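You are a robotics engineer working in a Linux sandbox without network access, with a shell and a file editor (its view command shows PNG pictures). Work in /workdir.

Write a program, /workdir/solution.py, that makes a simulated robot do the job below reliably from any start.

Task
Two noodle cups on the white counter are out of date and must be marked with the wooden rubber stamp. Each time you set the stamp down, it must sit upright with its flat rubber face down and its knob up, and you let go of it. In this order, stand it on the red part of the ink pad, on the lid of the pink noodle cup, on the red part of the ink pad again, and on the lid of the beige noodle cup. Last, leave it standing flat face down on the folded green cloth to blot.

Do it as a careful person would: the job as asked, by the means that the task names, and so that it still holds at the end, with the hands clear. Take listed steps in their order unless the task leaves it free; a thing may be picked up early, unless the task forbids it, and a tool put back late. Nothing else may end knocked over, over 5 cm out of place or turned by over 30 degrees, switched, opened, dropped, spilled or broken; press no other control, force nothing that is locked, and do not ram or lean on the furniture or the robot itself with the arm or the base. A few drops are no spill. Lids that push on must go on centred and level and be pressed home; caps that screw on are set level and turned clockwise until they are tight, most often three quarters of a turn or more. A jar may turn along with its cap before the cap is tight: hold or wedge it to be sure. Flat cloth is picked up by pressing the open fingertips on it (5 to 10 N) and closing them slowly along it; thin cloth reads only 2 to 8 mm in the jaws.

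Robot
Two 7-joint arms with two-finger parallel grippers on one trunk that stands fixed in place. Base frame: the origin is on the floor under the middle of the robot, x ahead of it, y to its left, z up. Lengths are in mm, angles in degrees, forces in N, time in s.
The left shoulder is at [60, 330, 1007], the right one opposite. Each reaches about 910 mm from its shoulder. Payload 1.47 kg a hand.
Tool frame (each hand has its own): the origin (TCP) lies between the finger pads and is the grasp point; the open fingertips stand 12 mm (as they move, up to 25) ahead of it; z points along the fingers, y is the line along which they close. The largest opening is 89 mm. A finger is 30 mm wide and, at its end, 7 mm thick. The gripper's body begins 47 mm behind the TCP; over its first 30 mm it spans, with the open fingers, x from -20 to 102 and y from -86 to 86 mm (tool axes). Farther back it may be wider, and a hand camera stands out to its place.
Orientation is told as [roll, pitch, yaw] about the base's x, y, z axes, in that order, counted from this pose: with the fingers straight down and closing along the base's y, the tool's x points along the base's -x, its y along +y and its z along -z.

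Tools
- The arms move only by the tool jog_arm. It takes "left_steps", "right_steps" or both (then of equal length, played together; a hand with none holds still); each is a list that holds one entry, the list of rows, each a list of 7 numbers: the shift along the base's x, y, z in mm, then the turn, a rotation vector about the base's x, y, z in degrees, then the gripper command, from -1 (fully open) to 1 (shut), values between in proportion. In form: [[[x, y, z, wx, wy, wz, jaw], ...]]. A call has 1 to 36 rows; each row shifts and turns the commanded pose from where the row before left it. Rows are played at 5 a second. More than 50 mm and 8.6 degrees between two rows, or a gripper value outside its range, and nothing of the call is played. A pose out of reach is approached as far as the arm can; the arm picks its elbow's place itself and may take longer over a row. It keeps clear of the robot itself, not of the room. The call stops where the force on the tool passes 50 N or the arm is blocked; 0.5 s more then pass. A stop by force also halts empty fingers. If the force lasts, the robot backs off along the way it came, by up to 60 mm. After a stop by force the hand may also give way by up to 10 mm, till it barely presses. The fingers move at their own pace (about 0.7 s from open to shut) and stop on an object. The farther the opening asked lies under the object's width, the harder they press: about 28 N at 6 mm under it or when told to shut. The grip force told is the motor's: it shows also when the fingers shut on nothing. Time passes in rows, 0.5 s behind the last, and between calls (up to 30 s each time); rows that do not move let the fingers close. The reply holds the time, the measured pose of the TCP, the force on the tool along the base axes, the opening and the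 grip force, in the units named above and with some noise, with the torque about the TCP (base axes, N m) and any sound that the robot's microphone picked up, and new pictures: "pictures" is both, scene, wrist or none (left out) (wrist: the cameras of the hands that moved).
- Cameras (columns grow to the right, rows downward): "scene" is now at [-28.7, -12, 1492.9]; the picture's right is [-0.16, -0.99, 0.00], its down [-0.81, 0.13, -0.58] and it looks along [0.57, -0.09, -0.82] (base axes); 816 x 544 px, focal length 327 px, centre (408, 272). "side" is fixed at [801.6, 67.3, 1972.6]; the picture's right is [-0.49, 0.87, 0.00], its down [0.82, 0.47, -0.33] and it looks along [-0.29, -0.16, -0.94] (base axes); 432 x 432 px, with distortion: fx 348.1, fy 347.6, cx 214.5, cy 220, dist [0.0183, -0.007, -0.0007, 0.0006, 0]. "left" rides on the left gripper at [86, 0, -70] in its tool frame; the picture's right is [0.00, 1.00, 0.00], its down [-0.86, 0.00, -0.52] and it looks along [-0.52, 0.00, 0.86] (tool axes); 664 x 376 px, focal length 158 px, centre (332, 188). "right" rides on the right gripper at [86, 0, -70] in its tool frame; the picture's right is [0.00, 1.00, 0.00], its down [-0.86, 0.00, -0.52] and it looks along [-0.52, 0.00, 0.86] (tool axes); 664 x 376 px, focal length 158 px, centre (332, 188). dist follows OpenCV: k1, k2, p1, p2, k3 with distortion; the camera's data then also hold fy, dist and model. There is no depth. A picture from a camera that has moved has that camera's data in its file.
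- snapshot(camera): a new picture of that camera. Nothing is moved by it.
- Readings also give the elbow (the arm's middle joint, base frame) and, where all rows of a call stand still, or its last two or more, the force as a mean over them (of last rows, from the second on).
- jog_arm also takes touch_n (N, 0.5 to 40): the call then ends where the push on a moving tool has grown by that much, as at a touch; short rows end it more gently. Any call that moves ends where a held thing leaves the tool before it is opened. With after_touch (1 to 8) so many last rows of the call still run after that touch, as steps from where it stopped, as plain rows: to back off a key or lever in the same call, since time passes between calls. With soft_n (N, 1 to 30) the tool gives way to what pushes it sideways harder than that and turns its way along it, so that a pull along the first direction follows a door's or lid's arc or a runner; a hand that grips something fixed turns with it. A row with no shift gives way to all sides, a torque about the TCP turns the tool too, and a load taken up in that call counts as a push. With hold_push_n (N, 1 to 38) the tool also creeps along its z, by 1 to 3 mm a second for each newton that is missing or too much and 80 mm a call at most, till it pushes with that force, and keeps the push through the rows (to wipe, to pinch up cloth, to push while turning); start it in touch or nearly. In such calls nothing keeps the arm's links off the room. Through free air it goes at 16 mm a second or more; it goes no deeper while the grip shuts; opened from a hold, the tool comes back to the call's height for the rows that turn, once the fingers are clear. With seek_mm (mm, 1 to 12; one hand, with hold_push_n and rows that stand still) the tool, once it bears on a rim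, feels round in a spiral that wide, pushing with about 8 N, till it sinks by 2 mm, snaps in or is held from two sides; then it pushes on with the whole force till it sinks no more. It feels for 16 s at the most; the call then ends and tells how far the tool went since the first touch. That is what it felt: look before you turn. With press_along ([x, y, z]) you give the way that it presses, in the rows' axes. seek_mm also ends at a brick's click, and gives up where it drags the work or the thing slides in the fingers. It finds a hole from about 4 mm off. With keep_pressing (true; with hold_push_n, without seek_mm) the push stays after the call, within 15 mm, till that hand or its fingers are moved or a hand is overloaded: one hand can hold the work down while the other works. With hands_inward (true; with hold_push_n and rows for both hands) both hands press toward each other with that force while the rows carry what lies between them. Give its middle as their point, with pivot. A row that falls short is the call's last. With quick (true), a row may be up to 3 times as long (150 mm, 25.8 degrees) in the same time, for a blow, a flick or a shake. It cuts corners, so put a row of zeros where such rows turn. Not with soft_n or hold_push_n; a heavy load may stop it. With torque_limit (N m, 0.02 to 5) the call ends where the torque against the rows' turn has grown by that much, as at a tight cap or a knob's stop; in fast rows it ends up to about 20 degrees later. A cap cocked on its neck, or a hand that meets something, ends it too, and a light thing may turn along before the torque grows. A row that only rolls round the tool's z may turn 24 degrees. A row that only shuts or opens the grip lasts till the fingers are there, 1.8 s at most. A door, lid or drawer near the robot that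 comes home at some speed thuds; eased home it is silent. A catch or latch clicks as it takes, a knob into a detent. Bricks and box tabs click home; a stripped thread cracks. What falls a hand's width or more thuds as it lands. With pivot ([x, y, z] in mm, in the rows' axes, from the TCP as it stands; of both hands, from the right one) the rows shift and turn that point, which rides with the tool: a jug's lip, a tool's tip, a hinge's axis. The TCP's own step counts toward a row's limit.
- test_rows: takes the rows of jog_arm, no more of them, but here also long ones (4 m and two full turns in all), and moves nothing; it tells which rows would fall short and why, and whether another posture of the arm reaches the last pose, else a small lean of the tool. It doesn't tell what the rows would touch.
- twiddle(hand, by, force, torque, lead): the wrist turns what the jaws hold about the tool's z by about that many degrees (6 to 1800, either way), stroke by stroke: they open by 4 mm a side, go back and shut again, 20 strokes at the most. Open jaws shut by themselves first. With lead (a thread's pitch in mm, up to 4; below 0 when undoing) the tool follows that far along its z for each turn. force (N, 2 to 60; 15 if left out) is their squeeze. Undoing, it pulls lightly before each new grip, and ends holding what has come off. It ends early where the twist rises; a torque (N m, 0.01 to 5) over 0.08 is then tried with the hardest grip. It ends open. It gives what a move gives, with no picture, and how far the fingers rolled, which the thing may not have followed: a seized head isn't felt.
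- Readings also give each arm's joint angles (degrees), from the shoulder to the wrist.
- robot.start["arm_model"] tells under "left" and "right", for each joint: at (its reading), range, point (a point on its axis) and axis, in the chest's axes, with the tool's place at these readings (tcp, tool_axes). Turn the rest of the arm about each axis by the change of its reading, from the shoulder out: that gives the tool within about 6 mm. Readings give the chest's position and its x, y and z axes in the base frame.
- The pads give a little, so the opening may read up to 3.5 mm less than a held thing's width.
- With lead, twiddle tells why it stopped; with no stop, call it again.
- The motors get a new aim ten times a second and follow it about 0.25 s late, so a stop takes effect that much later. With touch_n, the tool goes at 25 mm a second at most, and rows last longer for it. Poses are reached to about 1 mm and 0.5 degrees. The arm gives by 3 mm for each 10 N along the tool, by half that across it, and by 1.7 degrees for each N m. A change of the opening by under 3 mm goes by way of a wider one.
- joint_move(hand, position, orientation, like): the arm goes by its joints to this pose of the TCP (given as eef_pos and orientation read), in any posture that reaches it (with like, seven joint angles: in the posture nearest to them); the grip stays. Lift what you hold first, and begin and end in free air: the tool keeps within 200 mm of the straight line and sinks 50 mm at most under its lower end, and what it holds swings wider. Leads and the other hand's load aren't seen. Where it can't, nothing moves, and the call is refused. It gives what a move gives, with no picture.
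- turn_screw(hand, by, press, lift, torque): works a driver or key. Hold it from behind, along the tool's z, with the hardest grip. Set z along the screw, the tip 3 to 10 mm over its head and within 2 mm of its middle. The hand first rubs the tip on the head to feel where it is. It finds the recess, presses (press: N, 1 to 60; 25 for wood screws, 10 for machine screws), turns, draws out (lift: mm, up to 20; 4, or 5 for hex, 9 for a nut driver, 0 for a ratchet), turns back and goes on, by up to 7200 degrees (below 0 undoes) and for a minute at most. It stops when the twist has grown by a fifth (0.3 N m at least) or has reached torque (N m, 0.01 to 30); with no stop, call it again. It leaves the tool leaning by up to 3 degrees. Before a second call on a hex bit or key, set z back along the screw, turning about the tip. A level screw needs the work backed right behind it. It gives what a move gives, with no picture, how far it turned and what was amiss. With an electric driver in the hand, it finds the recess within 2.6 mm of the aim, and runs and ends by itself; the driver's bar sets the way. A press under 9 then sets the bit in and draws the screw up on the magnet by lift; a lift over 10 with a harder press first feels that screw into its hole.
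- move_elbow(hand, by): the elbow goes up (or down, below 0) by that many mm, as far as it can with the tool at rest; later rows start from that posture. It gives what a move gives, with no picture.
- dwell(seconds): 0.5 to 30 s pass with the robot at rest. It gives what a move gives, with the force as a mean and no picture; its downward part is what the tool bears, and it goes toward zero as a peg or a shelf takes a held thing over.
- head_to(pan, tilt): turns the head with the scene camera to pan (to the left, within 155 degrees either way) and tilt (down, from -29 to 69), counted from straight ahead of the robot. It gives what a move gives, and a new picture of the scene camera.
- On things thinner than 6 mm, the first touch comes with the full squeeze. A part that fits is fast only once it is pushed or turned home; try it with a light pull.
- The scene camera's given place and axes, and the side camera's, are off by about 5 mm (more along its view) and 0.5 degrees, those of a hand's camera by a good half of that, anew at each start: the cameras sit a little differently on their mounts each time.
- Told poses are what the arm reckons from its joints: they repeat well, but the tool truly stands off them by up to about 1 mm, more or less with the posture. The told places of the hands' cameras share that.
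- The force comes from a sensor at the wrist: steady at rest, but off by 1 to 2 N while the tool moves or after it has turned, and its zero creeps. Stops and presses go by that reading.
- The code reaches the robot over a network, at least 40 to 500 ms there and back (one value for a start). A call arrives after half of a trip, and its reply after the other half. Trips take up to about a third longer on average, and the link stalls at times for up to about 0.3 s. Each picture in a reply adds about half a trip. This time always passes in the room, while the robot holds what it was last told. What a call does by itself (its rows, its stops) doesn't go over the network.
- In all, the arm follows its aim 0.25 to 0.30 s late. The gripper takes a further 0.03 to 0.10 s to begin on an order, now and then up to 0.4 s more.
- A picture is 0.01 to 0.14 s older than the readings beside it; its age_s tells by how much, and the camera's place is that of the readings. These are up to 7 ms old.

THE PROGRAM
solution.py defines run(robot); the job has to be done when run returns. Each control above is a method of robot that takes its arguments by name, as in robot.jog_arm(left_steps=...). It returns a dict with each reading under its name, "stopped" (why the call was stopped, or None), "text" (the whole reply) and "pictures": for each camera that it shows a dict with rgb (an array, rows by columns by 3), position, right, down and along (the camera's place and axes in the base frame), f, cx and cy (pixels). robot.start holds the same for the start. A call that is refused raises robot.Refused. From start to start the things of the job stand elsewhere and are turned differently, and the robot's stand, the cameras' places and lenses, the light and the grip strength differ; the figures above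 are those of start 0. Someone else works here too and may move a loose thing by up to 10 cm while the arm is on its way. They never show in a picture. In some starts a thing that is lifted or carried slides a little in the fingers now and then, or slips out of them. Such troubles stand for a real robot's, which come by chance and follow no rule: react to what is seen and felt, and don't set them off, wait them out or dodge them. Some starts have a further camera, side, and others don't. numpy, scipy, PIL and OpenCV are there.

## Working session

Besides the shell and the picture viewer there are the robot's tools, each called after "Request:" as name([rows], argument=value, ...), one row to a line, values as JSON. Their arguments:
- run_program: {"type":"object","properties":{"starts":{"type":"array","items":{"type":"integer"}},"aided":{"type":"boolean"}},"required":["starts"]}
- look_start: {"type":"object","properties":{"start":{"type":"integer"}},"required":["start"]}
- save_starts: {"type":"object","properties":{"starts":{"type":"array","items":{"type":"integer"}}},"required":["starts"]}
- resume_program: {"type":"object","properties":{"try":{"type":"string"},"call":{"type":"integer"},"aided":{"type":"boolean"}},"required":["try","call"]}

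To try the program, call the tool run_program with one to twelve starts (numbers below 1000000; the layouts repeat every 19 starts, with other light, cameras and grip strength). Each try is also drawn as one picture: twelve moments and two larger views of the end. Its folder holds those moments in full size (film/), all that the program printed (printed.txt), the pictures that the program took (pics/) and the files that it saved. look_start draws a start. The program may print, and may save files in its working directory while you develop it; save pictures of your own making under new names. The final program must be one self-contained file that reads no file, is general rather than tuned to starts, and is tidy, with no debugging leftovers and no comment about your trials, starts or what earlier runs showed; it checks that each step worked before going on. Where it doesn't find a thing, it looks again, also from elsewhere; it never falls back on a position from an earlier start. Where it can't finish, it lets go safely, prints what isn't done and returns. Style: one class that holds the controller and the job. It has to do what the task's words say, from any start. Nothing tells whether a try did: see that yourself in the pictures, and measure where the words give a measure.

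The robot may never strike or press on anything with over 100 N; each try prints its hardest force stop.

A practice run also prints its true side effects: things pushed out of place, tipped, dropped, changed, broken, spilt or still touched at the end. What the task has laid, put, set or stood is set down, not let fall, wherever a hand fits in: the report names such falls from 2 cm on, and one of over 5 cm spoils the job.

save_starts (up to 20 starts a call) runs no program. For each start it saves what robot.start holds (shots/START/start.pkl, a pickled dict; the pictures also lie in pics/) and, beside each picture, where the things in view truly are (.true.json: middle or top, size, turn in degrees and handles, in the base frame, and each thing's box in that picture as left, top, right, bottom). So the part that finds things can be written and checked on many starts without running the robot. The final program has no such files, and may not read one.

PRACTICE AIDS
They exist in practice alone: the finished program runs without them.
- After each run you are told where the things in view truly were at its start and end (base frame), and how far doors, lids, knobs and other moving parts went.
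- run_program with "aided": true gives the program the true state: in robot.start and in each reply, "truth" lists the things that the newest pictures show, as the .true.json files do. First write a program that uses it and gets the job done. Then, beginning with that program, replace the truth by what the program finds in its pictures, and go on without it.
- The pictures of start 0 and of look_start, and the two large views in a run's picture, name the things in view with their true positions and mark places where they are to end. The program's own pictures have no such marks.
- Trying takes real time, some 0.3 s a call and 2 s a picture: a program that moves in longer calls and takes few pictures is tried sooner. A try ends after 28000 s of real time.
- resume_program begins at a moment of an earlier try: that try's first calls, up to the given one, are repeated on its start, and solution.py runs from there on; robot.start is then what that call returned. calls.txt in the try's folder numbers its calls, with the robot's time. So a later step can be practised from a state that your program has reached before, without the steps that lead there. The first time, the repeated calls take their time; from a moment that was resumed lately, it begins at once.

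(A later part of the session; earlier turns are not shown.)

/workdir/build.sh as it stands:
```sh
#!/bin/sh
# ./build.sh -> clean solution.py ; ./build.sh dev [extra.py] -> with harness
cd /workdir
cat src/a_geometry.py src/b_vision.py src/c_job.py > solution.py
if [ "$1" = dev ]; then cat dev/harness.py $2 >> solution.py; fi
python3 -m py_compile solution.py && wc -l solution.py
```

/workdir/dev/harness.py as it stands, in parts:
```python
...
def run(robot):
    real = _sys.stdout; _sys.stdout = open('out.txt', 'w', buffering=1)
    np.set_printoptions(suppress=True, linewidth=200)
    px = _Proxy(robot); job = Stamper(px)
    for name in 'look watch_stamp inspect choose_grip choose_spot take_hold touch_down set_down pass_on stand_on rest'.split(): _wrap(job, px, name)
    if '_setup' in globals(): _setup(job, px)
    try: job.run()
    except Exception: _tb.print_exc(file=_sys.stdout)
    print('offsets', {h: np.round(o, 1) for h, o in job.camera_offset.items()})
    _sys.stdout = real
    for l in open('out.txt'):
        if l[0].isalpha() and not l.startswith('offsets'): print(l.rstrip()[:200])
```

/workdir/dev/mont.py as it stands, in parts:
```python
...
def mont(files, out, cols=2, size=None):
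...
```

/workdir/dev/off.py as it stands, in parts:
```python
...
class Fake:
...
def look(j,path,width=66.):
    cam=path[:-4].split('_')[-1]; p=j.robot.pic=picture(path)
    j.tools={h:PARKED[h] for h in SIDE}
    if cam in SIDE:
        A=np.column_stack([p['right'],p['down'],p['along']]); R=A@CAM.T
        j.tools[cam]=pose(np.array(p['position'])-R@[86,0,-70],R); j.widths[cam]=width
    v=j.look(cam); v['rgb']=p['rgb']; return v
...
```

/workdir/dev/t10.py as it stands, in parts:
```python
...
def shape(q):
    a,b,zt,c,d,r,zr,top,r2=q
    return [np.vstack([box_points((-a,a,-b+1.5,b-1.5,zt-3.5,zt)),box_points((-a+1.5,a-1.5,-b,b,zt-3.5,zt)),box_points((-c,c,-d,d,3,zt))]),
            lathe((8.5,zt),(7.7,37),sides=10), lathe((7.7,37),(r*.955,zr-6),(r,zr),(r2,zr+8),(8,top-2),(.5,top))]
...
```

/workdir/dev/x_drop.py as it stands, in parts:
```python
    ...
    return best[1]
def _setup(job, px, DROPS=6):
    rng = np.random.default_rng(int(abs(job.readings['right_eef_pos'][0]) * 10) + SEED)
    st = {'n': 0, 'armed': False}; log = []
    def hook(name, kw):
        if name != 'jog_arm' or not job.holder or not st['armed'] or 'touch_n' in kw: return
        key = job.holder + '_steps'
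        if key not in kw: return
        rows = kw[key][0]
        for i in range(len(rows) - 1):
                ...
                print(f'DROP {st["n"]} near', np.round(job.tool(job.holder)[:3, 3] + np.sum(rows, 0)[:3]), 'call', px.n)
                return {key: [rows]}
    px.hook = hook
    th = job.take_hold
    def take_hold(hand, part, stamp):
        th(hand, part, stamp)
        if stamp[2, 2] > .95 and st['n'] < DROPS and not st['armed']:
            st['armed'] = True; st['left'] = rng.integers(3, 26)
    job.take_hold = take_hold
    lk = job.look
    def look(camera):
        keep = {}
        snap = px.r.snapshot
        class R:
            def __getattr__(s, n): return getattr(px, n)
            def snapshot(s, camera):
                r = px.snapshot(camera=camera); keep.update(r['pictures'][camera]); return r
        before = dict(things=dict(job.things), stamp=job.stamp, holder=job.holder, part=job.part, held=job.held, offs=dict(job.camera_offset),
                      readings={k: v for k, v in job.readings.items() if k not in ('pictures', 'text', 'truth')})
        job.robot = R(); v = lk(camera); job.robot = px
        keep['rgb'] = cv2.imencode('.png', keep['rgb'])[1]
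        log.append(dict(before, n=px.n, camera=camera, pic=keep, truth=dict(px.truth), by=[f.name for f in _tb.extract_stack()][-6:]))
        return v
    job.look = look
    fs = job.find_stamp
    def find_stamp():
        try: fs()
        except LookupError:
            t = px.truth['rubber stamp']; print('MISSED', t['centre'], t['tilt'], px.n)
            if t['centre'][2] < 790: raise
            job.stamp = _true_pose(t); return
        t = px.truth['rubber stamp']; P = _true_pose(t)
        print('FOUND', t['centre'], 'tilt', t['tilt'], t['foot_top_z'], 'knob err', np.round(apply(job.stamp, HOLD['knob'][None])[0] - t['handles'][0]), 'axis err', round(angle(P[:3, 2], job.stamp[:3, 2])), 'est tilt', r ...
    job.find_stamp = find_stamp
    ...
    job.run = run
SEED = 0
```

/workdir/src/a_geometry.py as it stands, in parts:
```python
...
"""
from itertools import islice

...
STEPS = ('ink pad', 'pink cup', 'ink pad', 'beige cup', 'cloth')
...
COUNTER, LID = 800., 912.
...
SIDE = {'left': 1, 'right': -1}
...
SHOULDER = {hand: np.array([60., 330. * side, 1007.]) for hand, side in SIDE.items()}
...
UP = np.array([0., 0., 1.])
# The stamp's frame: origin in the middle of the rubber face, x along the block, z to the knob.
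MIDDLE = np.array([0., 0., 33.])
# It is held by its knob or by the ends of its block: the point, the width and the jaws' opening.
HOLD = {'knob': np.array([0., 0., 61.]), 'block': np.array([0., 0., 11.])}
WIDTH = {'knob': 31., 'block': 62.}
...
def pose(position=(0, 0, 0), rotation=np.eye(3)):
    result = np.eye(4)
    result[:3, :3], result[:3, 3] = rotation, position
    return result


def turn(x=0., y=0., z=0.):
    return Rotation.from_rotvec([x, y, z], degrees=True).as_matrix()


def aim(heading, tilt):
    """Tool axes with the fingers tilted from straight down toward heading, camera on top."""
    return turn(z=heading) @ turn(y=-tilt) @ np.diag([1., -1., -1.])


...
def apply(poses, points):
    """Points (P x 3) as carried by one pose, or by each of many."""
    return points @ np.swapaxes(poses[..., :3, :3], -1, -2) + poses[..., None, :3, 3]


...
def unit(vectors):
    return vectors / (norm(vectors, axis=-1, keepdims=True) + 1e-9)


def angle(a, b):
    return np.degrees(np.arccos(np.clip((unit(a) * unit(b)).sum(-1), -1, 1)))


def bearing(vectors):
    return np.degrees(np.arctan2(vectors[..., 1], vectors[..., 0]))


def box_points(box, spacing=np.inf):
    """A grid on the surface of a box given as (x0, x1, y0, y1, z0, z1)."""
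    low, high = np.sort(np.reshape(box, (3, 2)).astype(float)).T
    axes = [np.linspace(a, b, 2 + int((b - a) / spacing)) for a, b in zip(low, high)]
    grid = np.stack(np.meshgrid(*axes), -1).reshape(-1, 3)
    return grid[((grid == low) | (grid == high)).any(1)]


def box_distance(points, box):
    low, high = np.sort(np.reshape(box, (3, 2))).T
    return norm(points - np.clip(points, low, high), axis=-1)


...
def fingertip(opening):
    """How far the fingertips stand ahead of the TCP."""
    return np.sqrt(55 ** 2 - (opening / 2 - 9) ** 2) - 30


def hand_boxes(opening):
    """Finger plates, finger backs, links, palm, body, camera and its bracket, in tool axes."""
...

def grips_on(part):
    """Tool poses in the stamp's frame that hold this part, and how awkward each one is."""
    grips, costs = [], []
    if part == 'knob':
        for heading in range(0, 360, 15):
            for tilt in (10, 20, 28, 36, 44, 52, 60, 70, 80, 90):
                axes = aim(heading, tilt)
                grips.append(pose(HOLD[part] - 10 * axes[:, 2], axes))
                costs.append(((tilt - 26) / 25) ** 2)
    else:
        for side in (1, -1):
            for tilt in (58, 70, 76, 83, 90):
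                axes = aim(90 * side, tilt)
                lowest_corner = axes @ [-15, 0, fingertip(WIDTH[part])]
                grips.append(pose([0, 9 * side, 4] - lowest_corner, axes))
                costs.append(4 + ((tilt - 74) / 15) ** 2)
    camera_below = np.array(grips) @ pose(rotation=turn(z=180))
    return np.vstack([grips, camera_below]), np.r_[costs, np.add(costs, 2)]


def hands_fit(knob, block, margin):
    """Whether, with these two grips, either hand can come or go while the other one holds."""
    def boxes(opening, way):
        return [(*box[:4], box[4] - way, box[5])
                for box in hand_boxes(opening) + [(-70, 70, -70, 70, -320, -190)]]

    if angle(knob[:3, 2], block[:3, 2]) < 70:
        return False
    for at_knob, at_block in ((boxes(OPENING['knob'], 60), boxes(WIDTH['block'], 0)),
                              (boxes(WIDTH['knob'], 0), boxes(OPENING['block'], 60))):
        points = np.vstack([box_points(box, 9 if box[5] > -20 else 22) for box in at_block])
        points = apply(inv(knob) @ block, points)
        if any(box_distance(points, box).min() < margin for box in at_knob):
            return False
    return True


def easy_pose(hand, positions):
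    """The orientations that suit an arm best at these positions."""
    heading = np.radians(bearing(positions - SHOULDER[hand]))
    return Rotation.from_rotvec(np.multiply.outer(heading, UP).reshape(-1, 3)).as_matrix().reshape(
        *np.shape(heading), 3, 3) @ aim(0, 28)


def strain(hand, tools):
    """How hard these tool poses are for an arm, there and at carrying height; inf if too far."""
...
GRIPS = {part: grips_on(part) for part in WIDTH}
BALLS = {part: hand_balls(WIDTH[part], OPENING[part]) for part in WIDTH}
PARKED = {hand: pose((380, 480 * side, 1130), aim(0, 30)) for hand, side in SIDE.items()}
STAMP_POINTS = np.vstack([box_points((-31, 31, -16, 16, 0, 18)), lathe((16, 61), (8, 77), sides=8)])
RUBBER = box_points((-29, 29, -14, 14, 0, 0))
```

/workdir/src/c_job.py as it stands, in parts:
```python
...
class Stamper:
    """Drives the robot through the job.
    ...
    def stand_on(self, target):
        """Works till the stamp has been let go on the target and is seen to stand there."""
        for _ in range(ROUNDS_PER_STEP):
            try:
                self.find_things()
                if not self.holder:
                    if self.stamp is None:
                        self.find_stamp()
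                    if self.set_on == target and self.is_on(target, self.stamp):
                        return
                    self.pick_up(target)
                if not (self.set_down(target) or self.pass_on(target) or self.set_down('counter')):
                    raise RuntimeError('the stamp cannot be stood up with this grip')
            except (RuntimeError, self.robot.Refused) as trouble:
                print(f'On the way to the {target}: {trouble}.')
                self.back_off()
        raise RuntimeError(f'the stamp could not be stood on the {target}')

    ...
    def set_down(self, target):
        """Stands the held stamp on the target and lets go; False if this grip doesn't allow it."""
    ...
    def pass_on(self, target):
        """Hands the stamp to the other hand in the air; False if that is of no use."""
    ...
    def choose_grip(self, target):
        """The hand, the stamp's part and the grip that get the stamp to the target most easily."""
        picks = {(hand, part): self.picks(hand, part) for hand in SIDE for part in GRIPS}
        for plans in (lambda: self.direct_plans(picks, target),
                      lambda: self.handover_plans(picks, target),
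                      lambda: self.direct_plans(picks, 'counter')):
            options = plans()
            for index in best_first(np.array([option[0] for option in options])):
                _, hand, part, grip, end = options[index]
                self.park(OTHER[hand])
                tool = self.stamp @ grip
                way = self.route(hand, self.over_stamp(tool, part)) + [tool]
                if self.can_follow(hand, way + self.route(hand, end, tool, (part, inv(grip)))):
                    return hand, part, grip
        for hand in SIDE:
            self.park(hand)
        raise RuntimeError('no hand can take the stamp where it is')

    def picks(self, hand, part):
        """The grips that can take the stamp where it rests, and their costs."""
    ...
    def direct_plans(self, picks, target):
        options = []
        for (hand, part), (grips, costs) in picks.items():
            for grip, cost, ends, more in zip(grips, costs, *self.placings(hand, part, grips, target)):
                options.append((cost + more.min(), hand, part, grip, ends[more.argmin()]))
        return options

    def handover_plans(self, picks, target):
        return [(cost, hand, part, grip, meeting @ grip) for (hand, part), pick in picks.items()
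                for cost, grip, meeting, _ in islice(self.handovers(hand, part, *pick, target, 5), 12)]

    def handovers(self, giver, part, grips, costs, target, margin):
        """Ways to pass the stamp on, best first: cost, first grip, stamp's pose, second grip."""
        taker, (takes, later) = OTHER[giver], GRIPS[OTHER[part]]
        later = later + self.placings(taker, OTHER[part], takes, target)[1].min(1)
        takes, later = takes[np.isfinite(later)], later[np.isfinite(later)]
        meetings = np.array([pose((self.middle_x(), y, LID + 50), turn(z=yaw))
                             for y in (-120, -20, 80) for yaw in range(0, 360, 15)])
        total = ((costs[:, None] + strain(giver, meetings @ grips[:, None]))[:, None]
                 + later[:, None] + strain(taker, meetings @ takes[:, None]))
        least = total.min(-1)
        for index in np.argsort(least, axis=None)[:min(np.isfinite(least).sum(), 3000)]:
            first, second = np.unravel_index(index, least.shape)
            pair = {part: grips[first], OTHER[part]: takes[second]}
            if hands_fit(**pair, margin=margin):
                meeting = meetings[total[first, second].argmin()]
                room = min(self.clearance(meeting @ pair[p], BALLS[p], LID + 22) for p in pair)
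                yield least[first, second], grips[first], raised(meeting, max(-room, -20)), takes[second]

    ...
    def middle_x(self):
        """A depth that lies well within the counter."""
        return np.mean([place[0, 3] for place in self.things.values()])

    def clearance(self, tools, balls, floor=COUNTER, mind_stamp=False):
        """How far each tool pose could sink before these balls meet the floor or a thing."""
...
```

Request:
run_program(starts=[1,4,5], aided=true)

```text
start 1: the program ran to its end; ended at 236 s after 194 calls; force stops 0; side effects: stamp tipped; stamp was dropped, not set down; rubber stamp was let fall 7 cm into its place; picture: runs/012_start1/film.png
truly, at the start (base frame, mm): rubber stamp middle [602.0, -30.0, 839.0], turned 119.0 degrees; ink pad top [714.0, -145.0, 814.0], turned -86.0 degrees; prawn noodle cup middle [716.0, 35.0, 856.0], turned -178.0 degrees; mushroom noodle cup middle [736.0, -309.0, 856.0], turned -118.0 degrees; folded cleaning cloth middle [665.0, 257.0, 810.0], turned -153.0 degrees
truly, at the end (base frame, mm): rubber stamp middle [787.0, -138.0, 824.0], turned 93.0 degrees; ink pad top [714.0, -145.0, 814.0], turned -86.0 degrees; prawn noodle cup middle [716.0, 35.0, 856.0], turned -178.0 degrees; mushroom noodle cup middle [736.0, -309.0, 856.0], turned -118.0 degrees; folded cleaning cloth middle [665.0, 257.0, 810.0], turned -153.0 degrees
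truly, parts that move: biscuit price key slides from 0 (shut) to 2 (open) mm: -0 at the start, -0 to -0 on the way, -0 at the end; rusk price key slides from 0 (shut) to 2 (open) mm: -0 at the start, -0 to -0 on the way, -0 at the end; left counter drawer slides from 0 (shut) to 380 (open) mm: 0 at the start, 0 to 0 on the way, 0 at the end; shop scale tare button slides from 0 (shut) to 2 (open) mm: -0 at the start, -0 to -0 on the way, -0 at the end; sweets price key slides from 0 (shut) to 2 (open) mm: -0 at the start, -0 to -0 on the way, -0 at the end; print key slides from 0 (shut) to 2 (open) mm: -0 at the start, -0 to -0 on the way, -0 at the end; printer lid turns from 0 (shut) to 105 (open) degrees: -0 at the start, -0 to -0 on the way, -0 at the end
FOUND [602.0, -30.0, 839.0] tilt 0 [800.0, 878.0] knob err [-0. -0.  0.] axis err 0 est tilt 0
DROP 1 near [ 708. -146.  899.] call 27
On the way to the ink pad: the stamp slipped out of the fingers.
FOUND [787.0, -138.0, 824.0] tilt 101 [800.0, 847.0] knob err [ 0. -0. -2.] axis err 1 est tilt 104
On the way to the ink pad: no hand can take the stamp where it is.
FOUND [787.0, -138.0, 824.0] tilt 101 [800.0, 847.0] knob err [ 0. -0. -1.] axis err 0 est tilt 104
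On the way to the ink pad: no hand can take the stamp where it is.
FOUND [787.0, -138.0, 824.0] tilt 101 [800.0, 847.0] knob err [ 0. -1. -2.] axis err 1 est tilt 103
On the way to the ink pad: no hand can take the stamp where it is.
FOUND [787.0, -138.0, 824.0] tilt 101 [800.0, 847.0] knob err [ 0. -1. -2.] axis err 1 est tilt 104
On the way to the ink pad: no hand can take the stamp where it is.
FOUND [787.0, -138.0, 824.0] tilt 101 [800.0, 847.0] knob err [ 0. -1. -1.] axis err 1 est tilt 104
On the way to the ink pad: no hand can take the stamp where it is.
FOUND [787.0, -138.0, 824.0] tilt 101 [800.0, 847.0] knob err [ 0. -1. -1.] axis err 1 est tilt 104
On the way to the ink pad: no hand can take the stamp where it is.
FOUND [787.0, -138.0, 824.0] tilt 101 [800.0, 847.0] knob err [ 0. -0. -1.] axis err 1 est tilt 104
On the way to the ink pad: no hand can take the stamp where it is.
FOUND [787.0, -138.0, 824.0] tilt 101 [800.0, 847.0] knob err [ 1. -0. -1.] axis err 0 est tilt 103
On the way to the ink pad: no hand can take the stamp where it is.
FOUND [787.0, -138.0, 824.0] tilt 101 [800.0, 847.0] knob err [ 1. -1. -2.] axis err 0 est tilt 104
On the way to the ink pad: no hand can take the stamp where it is.
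FOUND [787.0, -138.0, 824.0] tilt 101 [800.0, 847.0] knob err [ 0. -0. -2.] axis err 1 est tilt 104
On the way to the ink pad: no hand can take the stamp where it is.
FOUND [787.0, -138.0, 824.0] tilt 101 [800.0, 847.0] knob err [ 0. -0. -2.] axis err 1 est tilt 104
On the way to the ink pad: no hand can take the stamp where it is.
Stopped: the stamp could not be stood on the ink pad. Not done: standing the stamp on the ink pad, then the pink cup, then the ink pad, then the beige cup, then the cloth

start 4: the program ran to its end; ended at 377 s after 338 calls; force stops 0; side effects: stamp tipped; stamp was dropped, not set down; rubber stamp was let fall 12 cm into its place; picture: runs/012_start4/film.png
truly, at the start (base frame, mm): rubber stamp middle [653.0, 25.0, 839.0], turned 80.0 degrees; ink pad top [659.0, -209.0, 814.0], turned 91.0 degrees; prawn noodle cup middle [760.0, -33.0, 856.0], turned 93.0 degrees; mushroom noodle cup middle [649.0, -354.0, 856.0], turned 82.0 degrees; folded cleaning cloth middle [690.0, 185.0, 810.0], turned -110.0 degrees
truly, at the end (base frame, mm): rubber stamp middle [694.0, -292.0, 828.0], turned -55.0 degrees; ink pad top [659.0, -209.0, 814.0], turned 91.0 degrees; prawn noodle cup middle [760.0, -33.0, 856.0], turned 93.0 degrees; mushroom noodle cup middle [649.0, -354.0, 856.0], turned 82.0 degrees; folded cleaning cloth middle [690.0, 185.0, 810.0], turned -110.0 degrees
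truly, parts that move: biscuit price key slides from 0 (shut) to 2 (open) mm: -0 at the start, -0 to -0 on the way, -0 at the end; shop scale tare button slides from 0 (shut) to 2 (open) mm: -0 at the start, -0 to -0 on the way, -0 at the end; rusk price key slides from 0 (shut) to 2 (open) mm: -0 at the start, -0 to -0 on the way, -0 at the end; sweets price key slides from 0 (shut) to 2 (open) mm: -0 at the start, -0 to -0 on the way, -0 at the end; print key slides from 0 (shut) to 2 (open) mm: -0 at the start, -0 to -0 on the way, -0 at the end; left counter drawer slides from 0 (shut) to 380 (open) mm: 0 at the start, 0 to 0 on the way, 0 at the end; printer lid turns from 0 (shut) to 105 (open) degrees: -0 at the start, -0 to -0 on the way, -0 at the end; scan key slides from 0 (shut) to 2 (open) mm: -0 at the start, -0 to -0 on the way, -0 at the end
FOUND [653.0, 25.0, 839.0] tilt 0 [800.0, 878.0] knob err [1. 1. 0.] axis err 0 est tilt 0
DROP 1 near [ 585. -212. 1007.] call 25
On the way to the ink pad: the stamp slipped out of the fingers.
MISSED [694.0, -292.0, 828.0] 125 116
On the way to the ink pad: no hand can take the stamp where it is.
FOUND [694.0, -292.0, 828.0] tilt 125 [779.0, 878.0] knob err [ 2. -1. -2.] axis err 2 est tilt 124
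On the way to the ink pad: no hand can take the stamp where it is.
FOUND [694.0, -292.0, 828.0] tilt 125 [779.0, 878.0] knob err [ 2. -1. -2.] axis err 2 est tilt 123
On the way to the ink pad: no hand can take the stamp where it is.
FOUND [694.0, -292.0, 828.0] tilt 125 [779.0, 878.0] knob err [ 2. -0. -1.] axis err 2 est tilt 124
On the way to the ink pad: no hand can take the stamp where it is.
FOUND [694.0, -292.0, 828.0] tilt 125 [779.0, 878.0] knob err [ 2. -1. -3.] axis err 2 est tilt 123
On the way to the ink pad: no hand can take the stamp where it is.
FOUND [694.0, -292.0, 828.0] tilt 125 [779.0, 878.0] knob err [ 2. -1. -1.] axis err 2 est tilt 125
On the way to the ink pad: no hand can take the stamp where it is.
FOUND [694.0, -292.0, 828.0] tilt 125 [779.0, 878.0] knob err [ 2. -1. -1.] axis err 2 est tilt 124
On the way to the ink pad: no hand can take the stamp where it is.
FOUND [694.0, -292.0, 828.0] tilt 125 [779.0, 878.0] knob err [ 2. -1. -2.] axis err 2 est tilt 124
On the way to the ink pad: no hand can take the stamp where it is.
FOUND [694.0, -292.0, 828.0] tilt 125 [779.0, 878.0] knob err [ 2. -1. -2.] axis err 2 est tilt 124
On the way to the ink pad: no hand can take the stamp where it is.
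FOUND [694.0, -292.0, 828.0] tilt 125 [779.0, 878.0] knob err [ 2. -1. -2.] axis err 3 est tilt 124
On the way to the ink pad: no hand can take the stamp where it is.
FOUND [694.0, -292.0, 828.0] tilt 125 [779.0, 878.0] knob err [ 2. -2. -3.] axis err 2 est tilt 124
On the way to the ink pad: no hand can take the stamp where it is.
Stopped: the stamp could not be stood on the ink pad. Not done: standing the stamp on the ink pad, then the pink cup, then the ink pad, then the beige cup, then the cloth

start 5: the program ran to its end; ended at 255 s after 202 calls; force stops 0; side effects: stamp tipped; stamp was dropped, not set down; rubber stamp was let fall 13 cm into its place; picture: runs/012_start5/film.png
truly, at the start (base frame, mm): rubber stamp middle [603.0, -12.0, 839.0], turned 124.0 degrees; ink pad top [651.0, -165.0, 814.0], turned 92.0 degrees; prawn noodle cup middle [720.0, 45.0, 856.0], turned -91.0 degrees; mushroom noodle cup middle [597.0, -330.0, 856.0], turned -147.0 degrees; folded cleaning cloth middle [570.0, 333.0, 810.0], turned 136.0 degrees
truly, at the end (base frame, mm): rubber stamp middle [794.0, -140.0, 816.0], turned 145.0 degrees; ink pad top [651.0, -165.0, 814.0], turned 92.0 degrees; prawn noodle cup middle [720.0, 45.0, 856.0], turned -91.0 degrees; mushroom noodle cup middle [597.0, -330.0, 856.0], turned -147.0 degrees; folded cleaning cloth middle [570.0, 333.0, 810.0], turned 136.0 degrees; scan key middle [665.0, 560.0, 829.0], slid to -0.0 (shut 0.0, open 2.0); price checker middle [680.0, 560.0, 814.0], turned -90.0 degrees
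truly, parts that move: scan key slides from 0 (shut) to 2 (open) mm: -0 at the start, -0 to -0 on the way, -0 at the end; rusk price key slides from 0 (shut) to 2 (open) mm: -0 at the start, -0 to -0 on the way, -0 at the end; sweets price key slides from 0 (shut) to 2 (open) mm: -0 at the start, -0 to -0 on the way, -0 at the end; biscuit price key slides from 0 (shut) to 2 (open) mm: -0 at the start, -0 to -0 on the way, -0 at the end; print key slides from 0 (shut) to 2 (open) mm: -0 at the start, -0 to -0 on the way, -0 at the end; shop scale tare button slides from 0 (shut) to 2 (open) mm: -0 at the start, -0 to -0 on the way, -0 at the end; left counter drawer slides from 0 (shut) to 380 (open) mm: 0 at the start, 0 to 0 on the way, 0 at the end; printer lid turns from 0 (shut) to 105 (open) degrees: -0 at the start, -0 to -0 on the way, -0 at the end
FOUND [603.0, -12.0, 839.0] tilt 0 [800.0, 878.0] knob err [-0.  2.  0.] axis err 0 est tilt 0
DROP 1 near [ 646. -164.  964.] call 27
On the way to the ink pad: the stamp slipped out of the fingers.
FOUND [737.0, -164.0, 839.0] tilt 0 [800.0, 878.0] knob err [-0.  1.  0.] axis err 0 est tilt 0
DROP 2 near [ 647. -165.  965.] call 50
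On the way to the ink pad: the stamp slipped out of the fingers.
FOUND [794.0, -140.0, 816.0] tilt 89 [799.0, 832.0] knob err [-0.  1.  0.] axis err 1 est tilt 90
On the way to the ink pad: no hand can take the stamp where it is.
FOUND [794.0, -140.0, 816.0] tilt 89 [799.0, 832.0] knob err [-0.  1.  0.] axis err 1 est tilt 90
On the way to the ink pad: no hand can take the stamp where it is.
FOUND [794.0, -140.0, 816.0] tilt 89 [799.0, 832.0] knob err [-0.  1.  0.] axis err 1 est tilt 90
On the way to the ink pad: no hand can take the stamp where it is.
FOUND [794.0, -140.0, 816.0] tilt 89 [799.0, 832.0] knob err [-0.  1.  0.] axis err 1 est tilt 90
On the way to the ink pad: no hand can take the stamp where it is.
FOUND [794.0, -140.0, 816.0] tilt 89 [799.0, 832.0] knob err [-0.  1.  0.] axis err 1 est tilt 90
On the way to the ink pad: no hand can take the stamp where it is.
FOUND [794.0, -140.0, 816.0] tilt 89 [799.0, 832.0] knob err [-0.  1.  0.] axis err 1 est tilt 90
On the way to the ink pad: no hand can take the stamp where it is.
FOUND [794.0, -140.0, 816.0] tilt 89 [799.0, 832.0] knob err [-0.  1.  0.] axis err 1 est tilt 90
On the way to the ink pad: no hand can take the stamp where it is.
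FOUND [794.0, -140.0, 816.0] tilt 89 [799.0, 832.0] knob err [-0.  1.  0.] axis err 1 est tilt 90
On the way to the ink pad: no hand can take the stamp where it is.
FOUND [794.0, -140.0, 816.0] tilt 89 [799.0, 832.0] knob err [-0.  1.  0.] axis err 1 est tilt 90
On the way to the ink pad: no hand can take the stamp where it is.
FOUND [794.0, -140.0, 816.0] tilt 89 [799.0, 832.0] knob err [-1.  1.  0.] axis err 1 est tilt 90
On the way to the ink pad: no hand can take the stamp where it is.
Stopped: the stamp could not be stood on the ink pad. Not done: standing the stamp on the ink pad, then the pink cup, then the ink pad, then the beige cup, then the cloth
```

```bash
cd /workdir; for s in 1 4 5; do grep -A14 -m2 "FOUND\|MISSED" runs/012_start$s/out.txt | tail -8 | cut -c1-260; grep -m3 "test:" runs/012_start$s/out.txt | cut -c1-260; done; cat >> dev/off.py <<'E'
import pickle
def load(run): return pickle.load(open(f'/workdir/runs/{run}/looks.pkl','rb'))
def job_at(rec):
    j=Stamper(Fake()); j.things=dict(rec['things']); j.stamp=rec['stamp']; j.holder,j.part,j.held=rec['holder'],rec['part'],rec['held']
    j.camera_offset=rec['offs']; j.readings=rec['readings']; return j
def view_of(rec,j=None):
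    j=j or job_at(rec); j.readings=rec['readings']; p=dict(rec['pic']); p['rgb']=cv2.imdecode(p['rgb'],1); j.robot.pic=p
    v=j.look(rec['camera']); v['rgb']=p['rgb']; return v
exec(open('/workdir/dev/x_drop.py').read().split('def _setup')[0])
E
cat > dev/o3.py <<'E'
exec(open('/workdir/dev/off.py').read())
ims=[]
for run in ('012_start1','012_start4','012_start5'):
    L=load(run); R=[r for r in L if r['stamp'] is not None and r['stamp'][2,2]<.8 and r['camera'] in SIDE]
    ims+=[view_of(r)['rgb'][...,::-1].copy() for r in R[-2:]]
    j=job_at(R[-1]); print(run,np.round(j.stamp,2))
    for hand in SIDE:
        for part in GRIPS:
            tools=j.stamp@GRIPS[part][0]; lift=-j.clearance(tools,BALLS[part]); st=strain(hand,tools); lev=np.abs(tools[:,2,1])<.3
            print(hand,part,'n',len(tools),'level',lev.sum(),'reach',(lev&np.isfinite(st)).sum(),'clear',(lev&(lift<9)).sum(),'both',(lev&(lift<9)&np.isfinite(st)).sum(),'minlift',lift[lev].min() if lev.any() else None)
mont(ims,'/workdir/my/m.png',2)
E
python3 dev/o3.py
```

```text
  68.9 #57 look ['right'] beig clot ink  pink ERR cloth 13 cpu 0.1
  68.9 #57 inspect [] True | knob [ 808. -137.  818.] tilt 104 yaw 92 err [ 0. -0. -1.] true tilt 101 yaw 93.0 cpu 2.5
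FOUND [787.0, -138.0, 824.0] tilt 101 [800.0, 847.0] knob err [ 0. -0. -1.] axis err 0 est tilt 104
  75.9 #59 rest ['right']  cpu 0.0
On the way to the ink pad: no hand can take the stamp where it is.
  75.9 #60 look ['scene'] beig clot ink  pink ERR cloth 13 cpu 0.1
  80.8 #63 look ['right'] beig ink  pink cpu 0.1
  83.3 #66 look ['right'] beig ink  pink cpu 0.1
 141.0 #126 look ['side'] beig clot ink  pink cpu 0.1
 145.3 #129 look ['right'] beig ink  pink cpu 0.1
 147.4 #132 look ['right'] beig ink  pink cpu 0.1
 150.9 #135 look ['right'] beig clot ink  pink cpu 0.1
 153.0 #138 look ['right'] beig clot ink  pink cpu 0.1
 153.0 #138 inspect [] True | knob [ 709. -305.  814.] tilt 124 yaw 130 err [ 2. -1. -2.] true tilt 125 yaw -55.0 cpu 2.5
FOUND [694.0, -292.0, 828.0] tilt 125 [779.0, 878.0] knob err [ 2. -1. -2.] axis err 2 est tilt 124
 158.5 #140 rest ['right']  cpu 0.0
  57.7 #46 look ['scene'] beig clot ink  pink | knob [ 735. -162.  998.] tilt 0 yaw -90 err [-2.  1.  0.] true tilt 0 yaw 91.0 cpu 0.1
  57.7 #47 choose_spot ['ink pad'] [0. 0.] cpu 0.0
  60.4 #49 look ['right'] beig ink  pink | knob [ 584. -186.  998.] tilt 0 yaw -88 err [-2.  0.  1.] true tilt 0 yaw 93.0 cpu 0.2
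DROP 2 near [ 647. -165.  965.] call 50
    ! 50 ['heard: thud'] None
On the way to the ink pad: the stamp slipped out of the fingers.
  67.9 #53 look ['right'] beig ink  pink cpu 0.1
  71.8 #56 look ['right'] ink  pink cpu 0.2
012_start1 [[   0.09   -0.42    0.9   757.07]
 [  -0.99   -0.09    0.06 -140.16]
 [   0.06   -0.9    -0.43  836.61]
 [   0.      0.      0.      1.  ]]
left knob n 480 level 120 reach 0 clear 0 both 0 minlift 13.730752064417288
left block n 20 level 20 reach 0 clear 8 both 0 minlift -7.3974356996363895
right knob n 480 level 120 reach 0 clear 0 both 0 minlift 13.730752064417288
right block n 20 level 20 reach 0 clear 8 both 0 minlift -7.3974356996363895
012_start4 [[  -0.49    0.72    0.5   678.94]
 [   0.63    0.69   -0.37 -282.73]
 [  -0.61    0.13   -0.78  855.42]
 [   0.      0.      0.      1.  ]]
left knob n 480 level 160 reach 0 clear 0 both 0 minlift 120.8359834302405
left block n 20 level 0 reach 0 clear 0 both 0 minlift None
right knob n 480 level 160 reach 20 clear 0 both 0 minlift 120.8359834302405
right block n 20 level 0 reach 0 clear 0 both 0 minlift None
012_start5 [[  -0.82   -0.      0.58  770.26]
 [   0.58   -0.      0.82 -170.32]
 [  -0.      1.      0.    816.  ]
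 [   0.      0.      0.      1.  ]]
left knob n 480 level 120 reach 0 clear 17 both 0 minlift 1.6145584986275026
left block n 20 level 20 reach 0 clear 8 both 0 minlift -4.0
right knob n 480 level 120 reach 0 clear 17 both 0 minlift 1.6145584986275026
right block n 20 level 20 reach 0 clear 8 both 0 minlift -4.0
```

View /workdir/my/m.png

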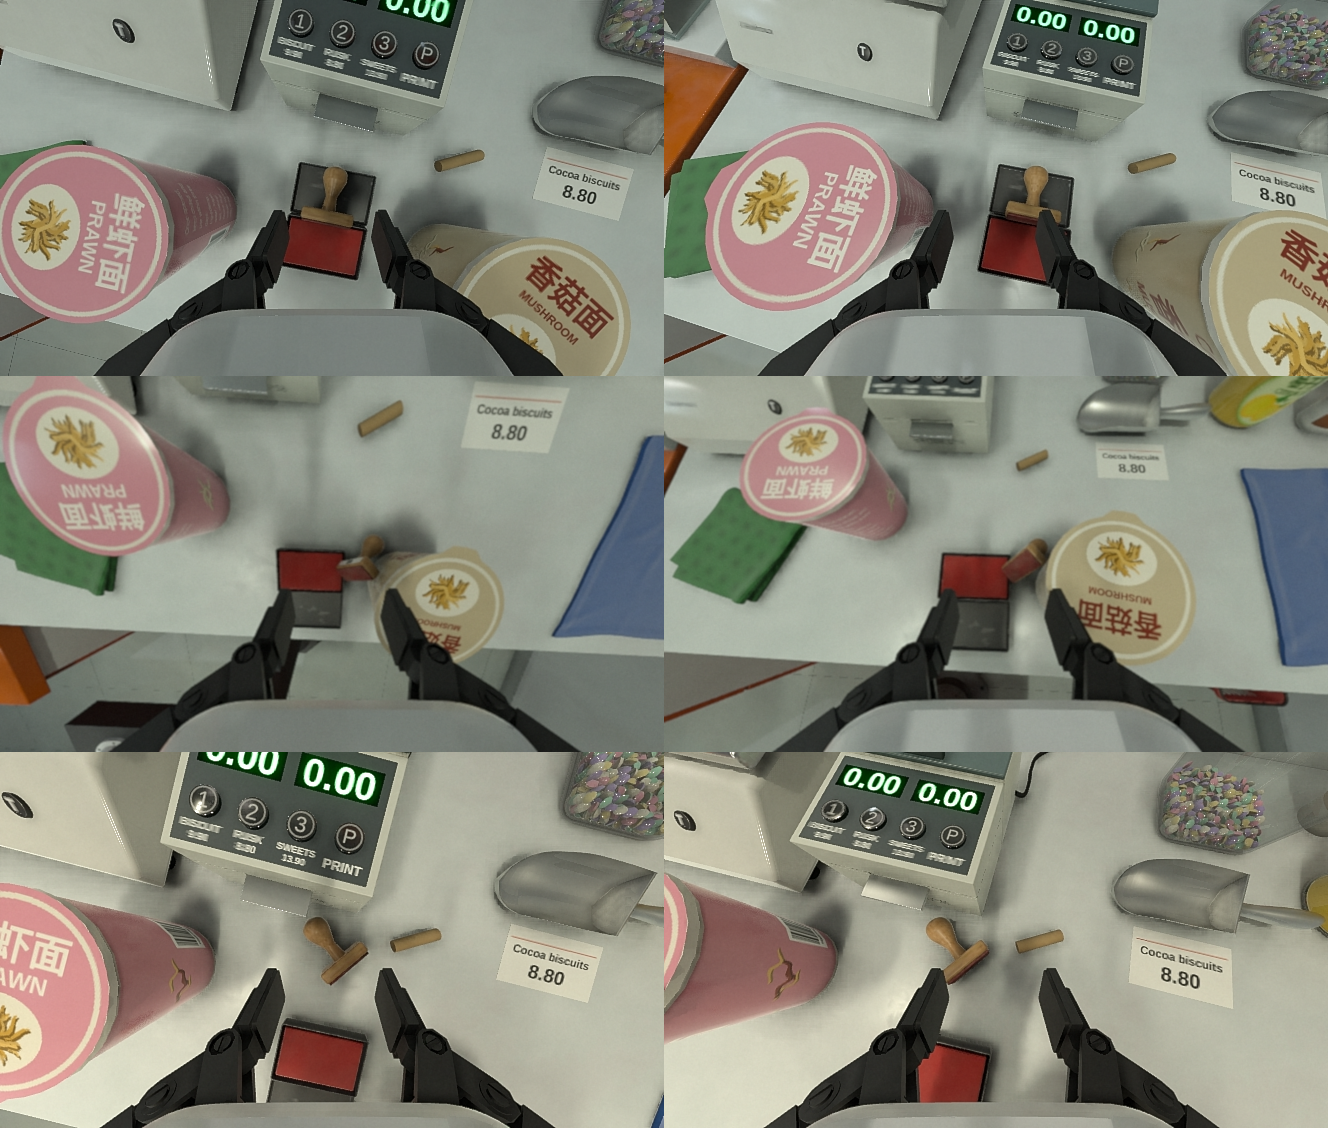

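```bash
cd /workdir; python3 - <<'E'
def sub(s,a,b):
    assert s.count(a)==1,(s.count(a),a); return s.replace(a,b)
p='src/a_geometry.py'; s=open(p).read()
i=s.index('def grips_on'); j=s.index('def hands_fit')
s=s[:i]+'''def grips_on(part):
    """Tool poses in the stamp's frame that hold this part, and how awkward each one is.

    Those tilted by more than 90 degrees come from the rubber's side, for a fallen stamp.
    """
    grips, costs = [], []
    if part == 'knob':
        for heading in range(0, 360, 15):
            for tilt in (10, 20, 28, 36, 44, 52, 60, 70, 80, 90, 102, 114, 126):
                axes = aim(heading, tilt)
                grips.append(pose(HOLD[part] - 10 * axes[:, 2], axes))
                costs.append(min(((tilt - 26) / 25) ** 2, 9))
    else:
        tip = fingertip(WIDTH[part])
        for side in (1, -1):
            for tilt in (58, 70, 76, 83, 90, 102, 114, 126, 140, 155, 170):
                axes = aim(90 * side, tilt)
                position = ([0, 9 * side, 4] - axes @ [-15, 0, tip] if tilt <= 90
                            else HOLD[part] - (tip - 8) * axes[:, 2])
                grips.append(pose(position, axes))
                costs.append(4 + min(((tilt - 74) / 15) ** 2, 2))
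    grips = np.vstack([grips, np.array(grips) @ pose(rotation=turn(z=180))])
    costs = np.r_[costs, np.add(costs, 2)]  # the second half has the camera below
    boxes = hand_boxes(WIDTH[part])[0 if part == 'knob' else 4:]
    block = apply(inv(grips), box_points(BLOCK, 8))
    free = np.min([box_distance(block, box).min(1) for box in boxes], axis=0) > 2
    return grips[free], costs[free]


'''+s[j:]
s=sub(s,"MIDDLE = np.array([0., 0., 33.])\n","MIDDLE = np.array([0., 0., 33.])\nBLOCK = (-31, 31, -16, 16, 0, 18)\n")
s=sub(s,"box_points((-31, 31, -16, 16, 0, 18))","box_points(BLOCK)")
s=sub(s,'''    heading = np.radians(bearing(positions - SHOULDER[hand]))
    return Rotation.from_rotvec(np.multiply.outer(heading, UP).reshape(-1, 3)).as_matrix().reshape(
        *np.shape(heading), 3, 3) @ aim(0, 28)
''','''    outward = unit((positions - SHOULDER[hand]) * [1, 1, 0])
    axes = outward, np.cross(UP, outward), np.broadcast_to(UP, outward.shape)
    return np.stack(axes, -1) @ aim(0, 28)
''')
s=sub(s,"RUBBER =","""# Orientations of the stamp for passing it from hand to hand: upright, or leaning any way.
PASSING = np.array([turn(z=yaw) for yaw in range(0, 360, 15)]
                   + [turn(z=yaw) @ turn(x=lean) @ turn(z=spin) for lean in (35, 70, 105)
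                      for yaw in range(0, 360, 30) for spin in range(0, 360, 45)])
RUBBER =""")
open(p,'w').write(s)

p='src/c_job.py'; s=open(p).read()
s=sub(s,'''                if not (self.set_down(target) or self.pass_on(target) or self.set_down('counter')):
''','''                if not any(self.set_down(to) or self.pass_on(to) for to in (target, 'counter')):
''')
s=sub(s,'''        for plans in (lambda: self.direct_plans(picks, target),
                      lambda: self.handover_plans(picks, target),
                      lambda: self.direct_plans(picks, 'counter')):
            options = plans()
''','''        for to, plans in product((target, 'counter'), (self.direct_plans, self.handover_plans)):
            options = plans(picks, to)
''')
s=sub(s,'''        meetings = np.array([pose((self.middle_x(), y, LID + 50), turn(z=yaw))
                             for y in (-120, -20, 80) for yaw in range(0, 360, 15)])
        total = ((costs[:, None] + strain(giver, meetings @ grips[:, None]))[:, None]
                 + later[:, None] + strain(taker, meetings @ takes[:, None]))
        least = total.min(-1)
''','''        meetings = np.array([pose((self.middle_x(), y, LID + 85) - axes @ MIDDLE, axes)
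                             for y in (-110, -20, 70) for axes in PASSING])
        giving = costs[:, None] + strain(giver, meetings @ grips[:, None])
        taking = later[:, None] + strain(taker, meetings @ takes[:, None])
        taking += 4 * (1 - meetings[:, 2, 2])
        least = np.array([(row + taking).min(1) for row in giving])
''')
s=sub(s,"meetings[total[first, second].argmin()]","meetings[(giving[first] + taking[second]).argmin()]")
open(p,'w').write(s)
s=open('src/a_geometry.py').read(); open('src/a_geometry.py','w').write(sub(s,'import islice','import islice, product'))
E
cat > dev/o4.py <<'E'
exec(open('/workdir/dev/off.py').read())
import time
print({p:len(g[0]) for p,g in GRIPS.items()})
def d(t): return f'[tilt {angle(t[:3,2],-UP):.0f} head {bearing(t[:3,2]):.0f} camz {t[2,0]:.1f}]'
for run in ('012_start1','012_start4','012_start5'):
    L=load(run); R=[r for r in L if r['stamp'] is not None and r['stamp'][2,2]<.8 and r['camera'] in SIDE]
    j=job_at(R[-1]); picks={(h,p):j.picks(h,p) for h in SIDE for p in GRIPS}; print(run,{k:len(v[0]) for k,v in picks.items()})
    for to in ('ink pad','beige cup','cloth','counter'):
        t=time.time(); o=sorted(j.direct_plans(picks,to),key=lambda x:x[0]); print('  ',to,'direct',[(round(x[0],1),x[1],x[2]) for x in o[:1]])
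        for (h,p),pk in picks.items():
            for c,g,m,tk in islice(j.handovers(h,p,*pk,to,5),1): print('     pass',h,p,round(c,1),'pick',d(j.stamp@g),'give',d(m@g),'take',d(m@tk),'grip',d(tk),np.round(m[:3,3]),'lean',round(angle(m[:3,2],UP)),round(time.time()-t,1))
E
python3 dev/o4.py
```

```text
{'knob': 588, 'block': 44}
012_start1 {('left', 'knob'): 0, ('left', 'block'): 0, ('right', 'knob'): 0, ('right', 'block'): 2}
   ink pad direct [(np.float64(inf), 'right', 'block')]
     pass right block 14.8 pick [tilt 25 head -2 camz 0.4] give [tilt 70 head 60 camz 0.9] take [tilt 45 head -76 camz -0.2] grip [tilt 44 head 45 camz 0.7] [692.  43. 970.] lean 70 0.7
   beige cup direct [(np.float64(inf), 'right', 'block')]
   cloth direct [(np.float64(inf), 'right', 'block')]
     pass right block 14.7 pick [tilt 25 head -2 camz 0.4] give [tilt 70 head 60 camz 0.9] take [tilt 45 head -76 camz -0.2] grip [tilt 44 head 45 camz 0.7] [692.  43. 970.] lean 70 2.1
   counter direct [(np.float64(inf), 'right', 'block')]
     pass right block 49.2 pick [tilt 25 head -2 camz 0.4] give [tilt 70 head 60 camz 0.9] take [tilt 48 head -86 camz -0.3] grip [tilt 36 head 45 camz 0.6] [692.  43. 970.] lean 70 1.5
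012_start4 {('left', 'knob'): 0, ('left', 'block'): 0, ('right', 'knob'): 0, ('right', 'block'): 0}
   ink pad direct []
   beige cup direct []
   cloth direct []
   counter direct []
012_start5 {('left', 'knob'): 0, ('left', 'block'): 0, ('right', 'knob'): 2, ('right', 'block'): 4}
   ink pad direct [(np.float64(inf), 'right', 'knob')]
     pass right block 12.1 pick [tilt 24 head 55 camz 0.4] give [tilt 79 head 30 camz 1.0] take [tilt 26 head -77 camz 0.2] grip [tilt 36 head -135 camz 0.6] [ 617.  -29. 1008.] lean 35 0.5
   beige cup direct [(np.float64(inf), 'right', 'knob')]
     pass right block 14.0 pick [tilt 24 head 55 camz 0.4] give [tilt 79 head 30 camz 1.0] take [tilt 13 head -23 camz 0.2] grip [tilt 44 head -105 camz 0.7] [ 617.   61. 1008.] lean 35 1.8
   cloth direct [(np.float64(inf), 'right', 'knob')]
     pass right block 12.1 pick [tilt 24 head 55 camz 0.4] give [tilt 79 head 30 camz 1.0] take [tilt 26 head -77 camz 0.2] grip [tilt 36 head -135 camz 0.6] [ 617.  -29. 1008.] lean 35 2.1
   counter direct [(np.float64(inf), 'right', 'knob')]
     pass right block 12.3 pick [tilt 24 head 55 camz 0.4] give [tilt 79 head 30 camz 1.0] take [tilt 26 head -77 camz 0.2] grip [tilt 36 head -135 camz 0.6] [ 617.  -29. 1008.] lean 35 2.2
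```

```bash
cd /workdir; python3 - <<'E'
def sub(s,a,b):
    assert s.count(a)==1,(s.count(a),a); return s.replace(a,b)
p='dev/x_drop.py'; s=open(p).read()
s=sub(s,"DROPS=6):","DROPS=5):\n    globals()['STEPS'] = STEPS * 2")
s=sub(s,"and not st['armed']:\n            st['armed'] = True; st['left'] = rng.integers(3, 26)","and not st['armed'] and not st.get('gap'):\n            st['armed'] = True; st['left'] = rng.integers(2, 32)")
s=sub(s,"    job.take_hold = take_hold\n","""    job.take_hold = take_hold
    so = job.stand_on
    def stand_on(t): so(t); st['gap'] = 0; st['armed'] = False
    job.stand_on = stand_on
    cg = job.choose_grip
    def choose_grip(t):
        try: return cg(t)
        except RuntimeError:
            st['stuck'] = st.get('stuck', 0) + 1
            if st['stuck'] > STUCK: raise LookupError('drill: stuck')
            raise
    job.choose_grip = choose_grip
""")
s=sub(s,"print('FOUND', t['centre'],","print('FOUND' if st['n'] else ' found', t['centre'],")
s=sub(s,"t['foot_top_z'], 'knob err'","'err'")
s=sub(s,"SEED = 0","SEED = 0; STUCK = 0")
open(p,'w').write(s)
p='dev/harness.py'; s=open(p).read()
s=sub(s,"not l.startswith('offsets'): print(l.rstrip()[:200])","not l.startswith('offsets') and not ('_true_pose' in globals() and 'slipped' in l): print(l.rstrip().replace('On the way to the ', '>')[:110])")
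open(p,'w').write(s)
E
./build.sh dev dev/x_drop.py
```

```text
1319 solution.py
```

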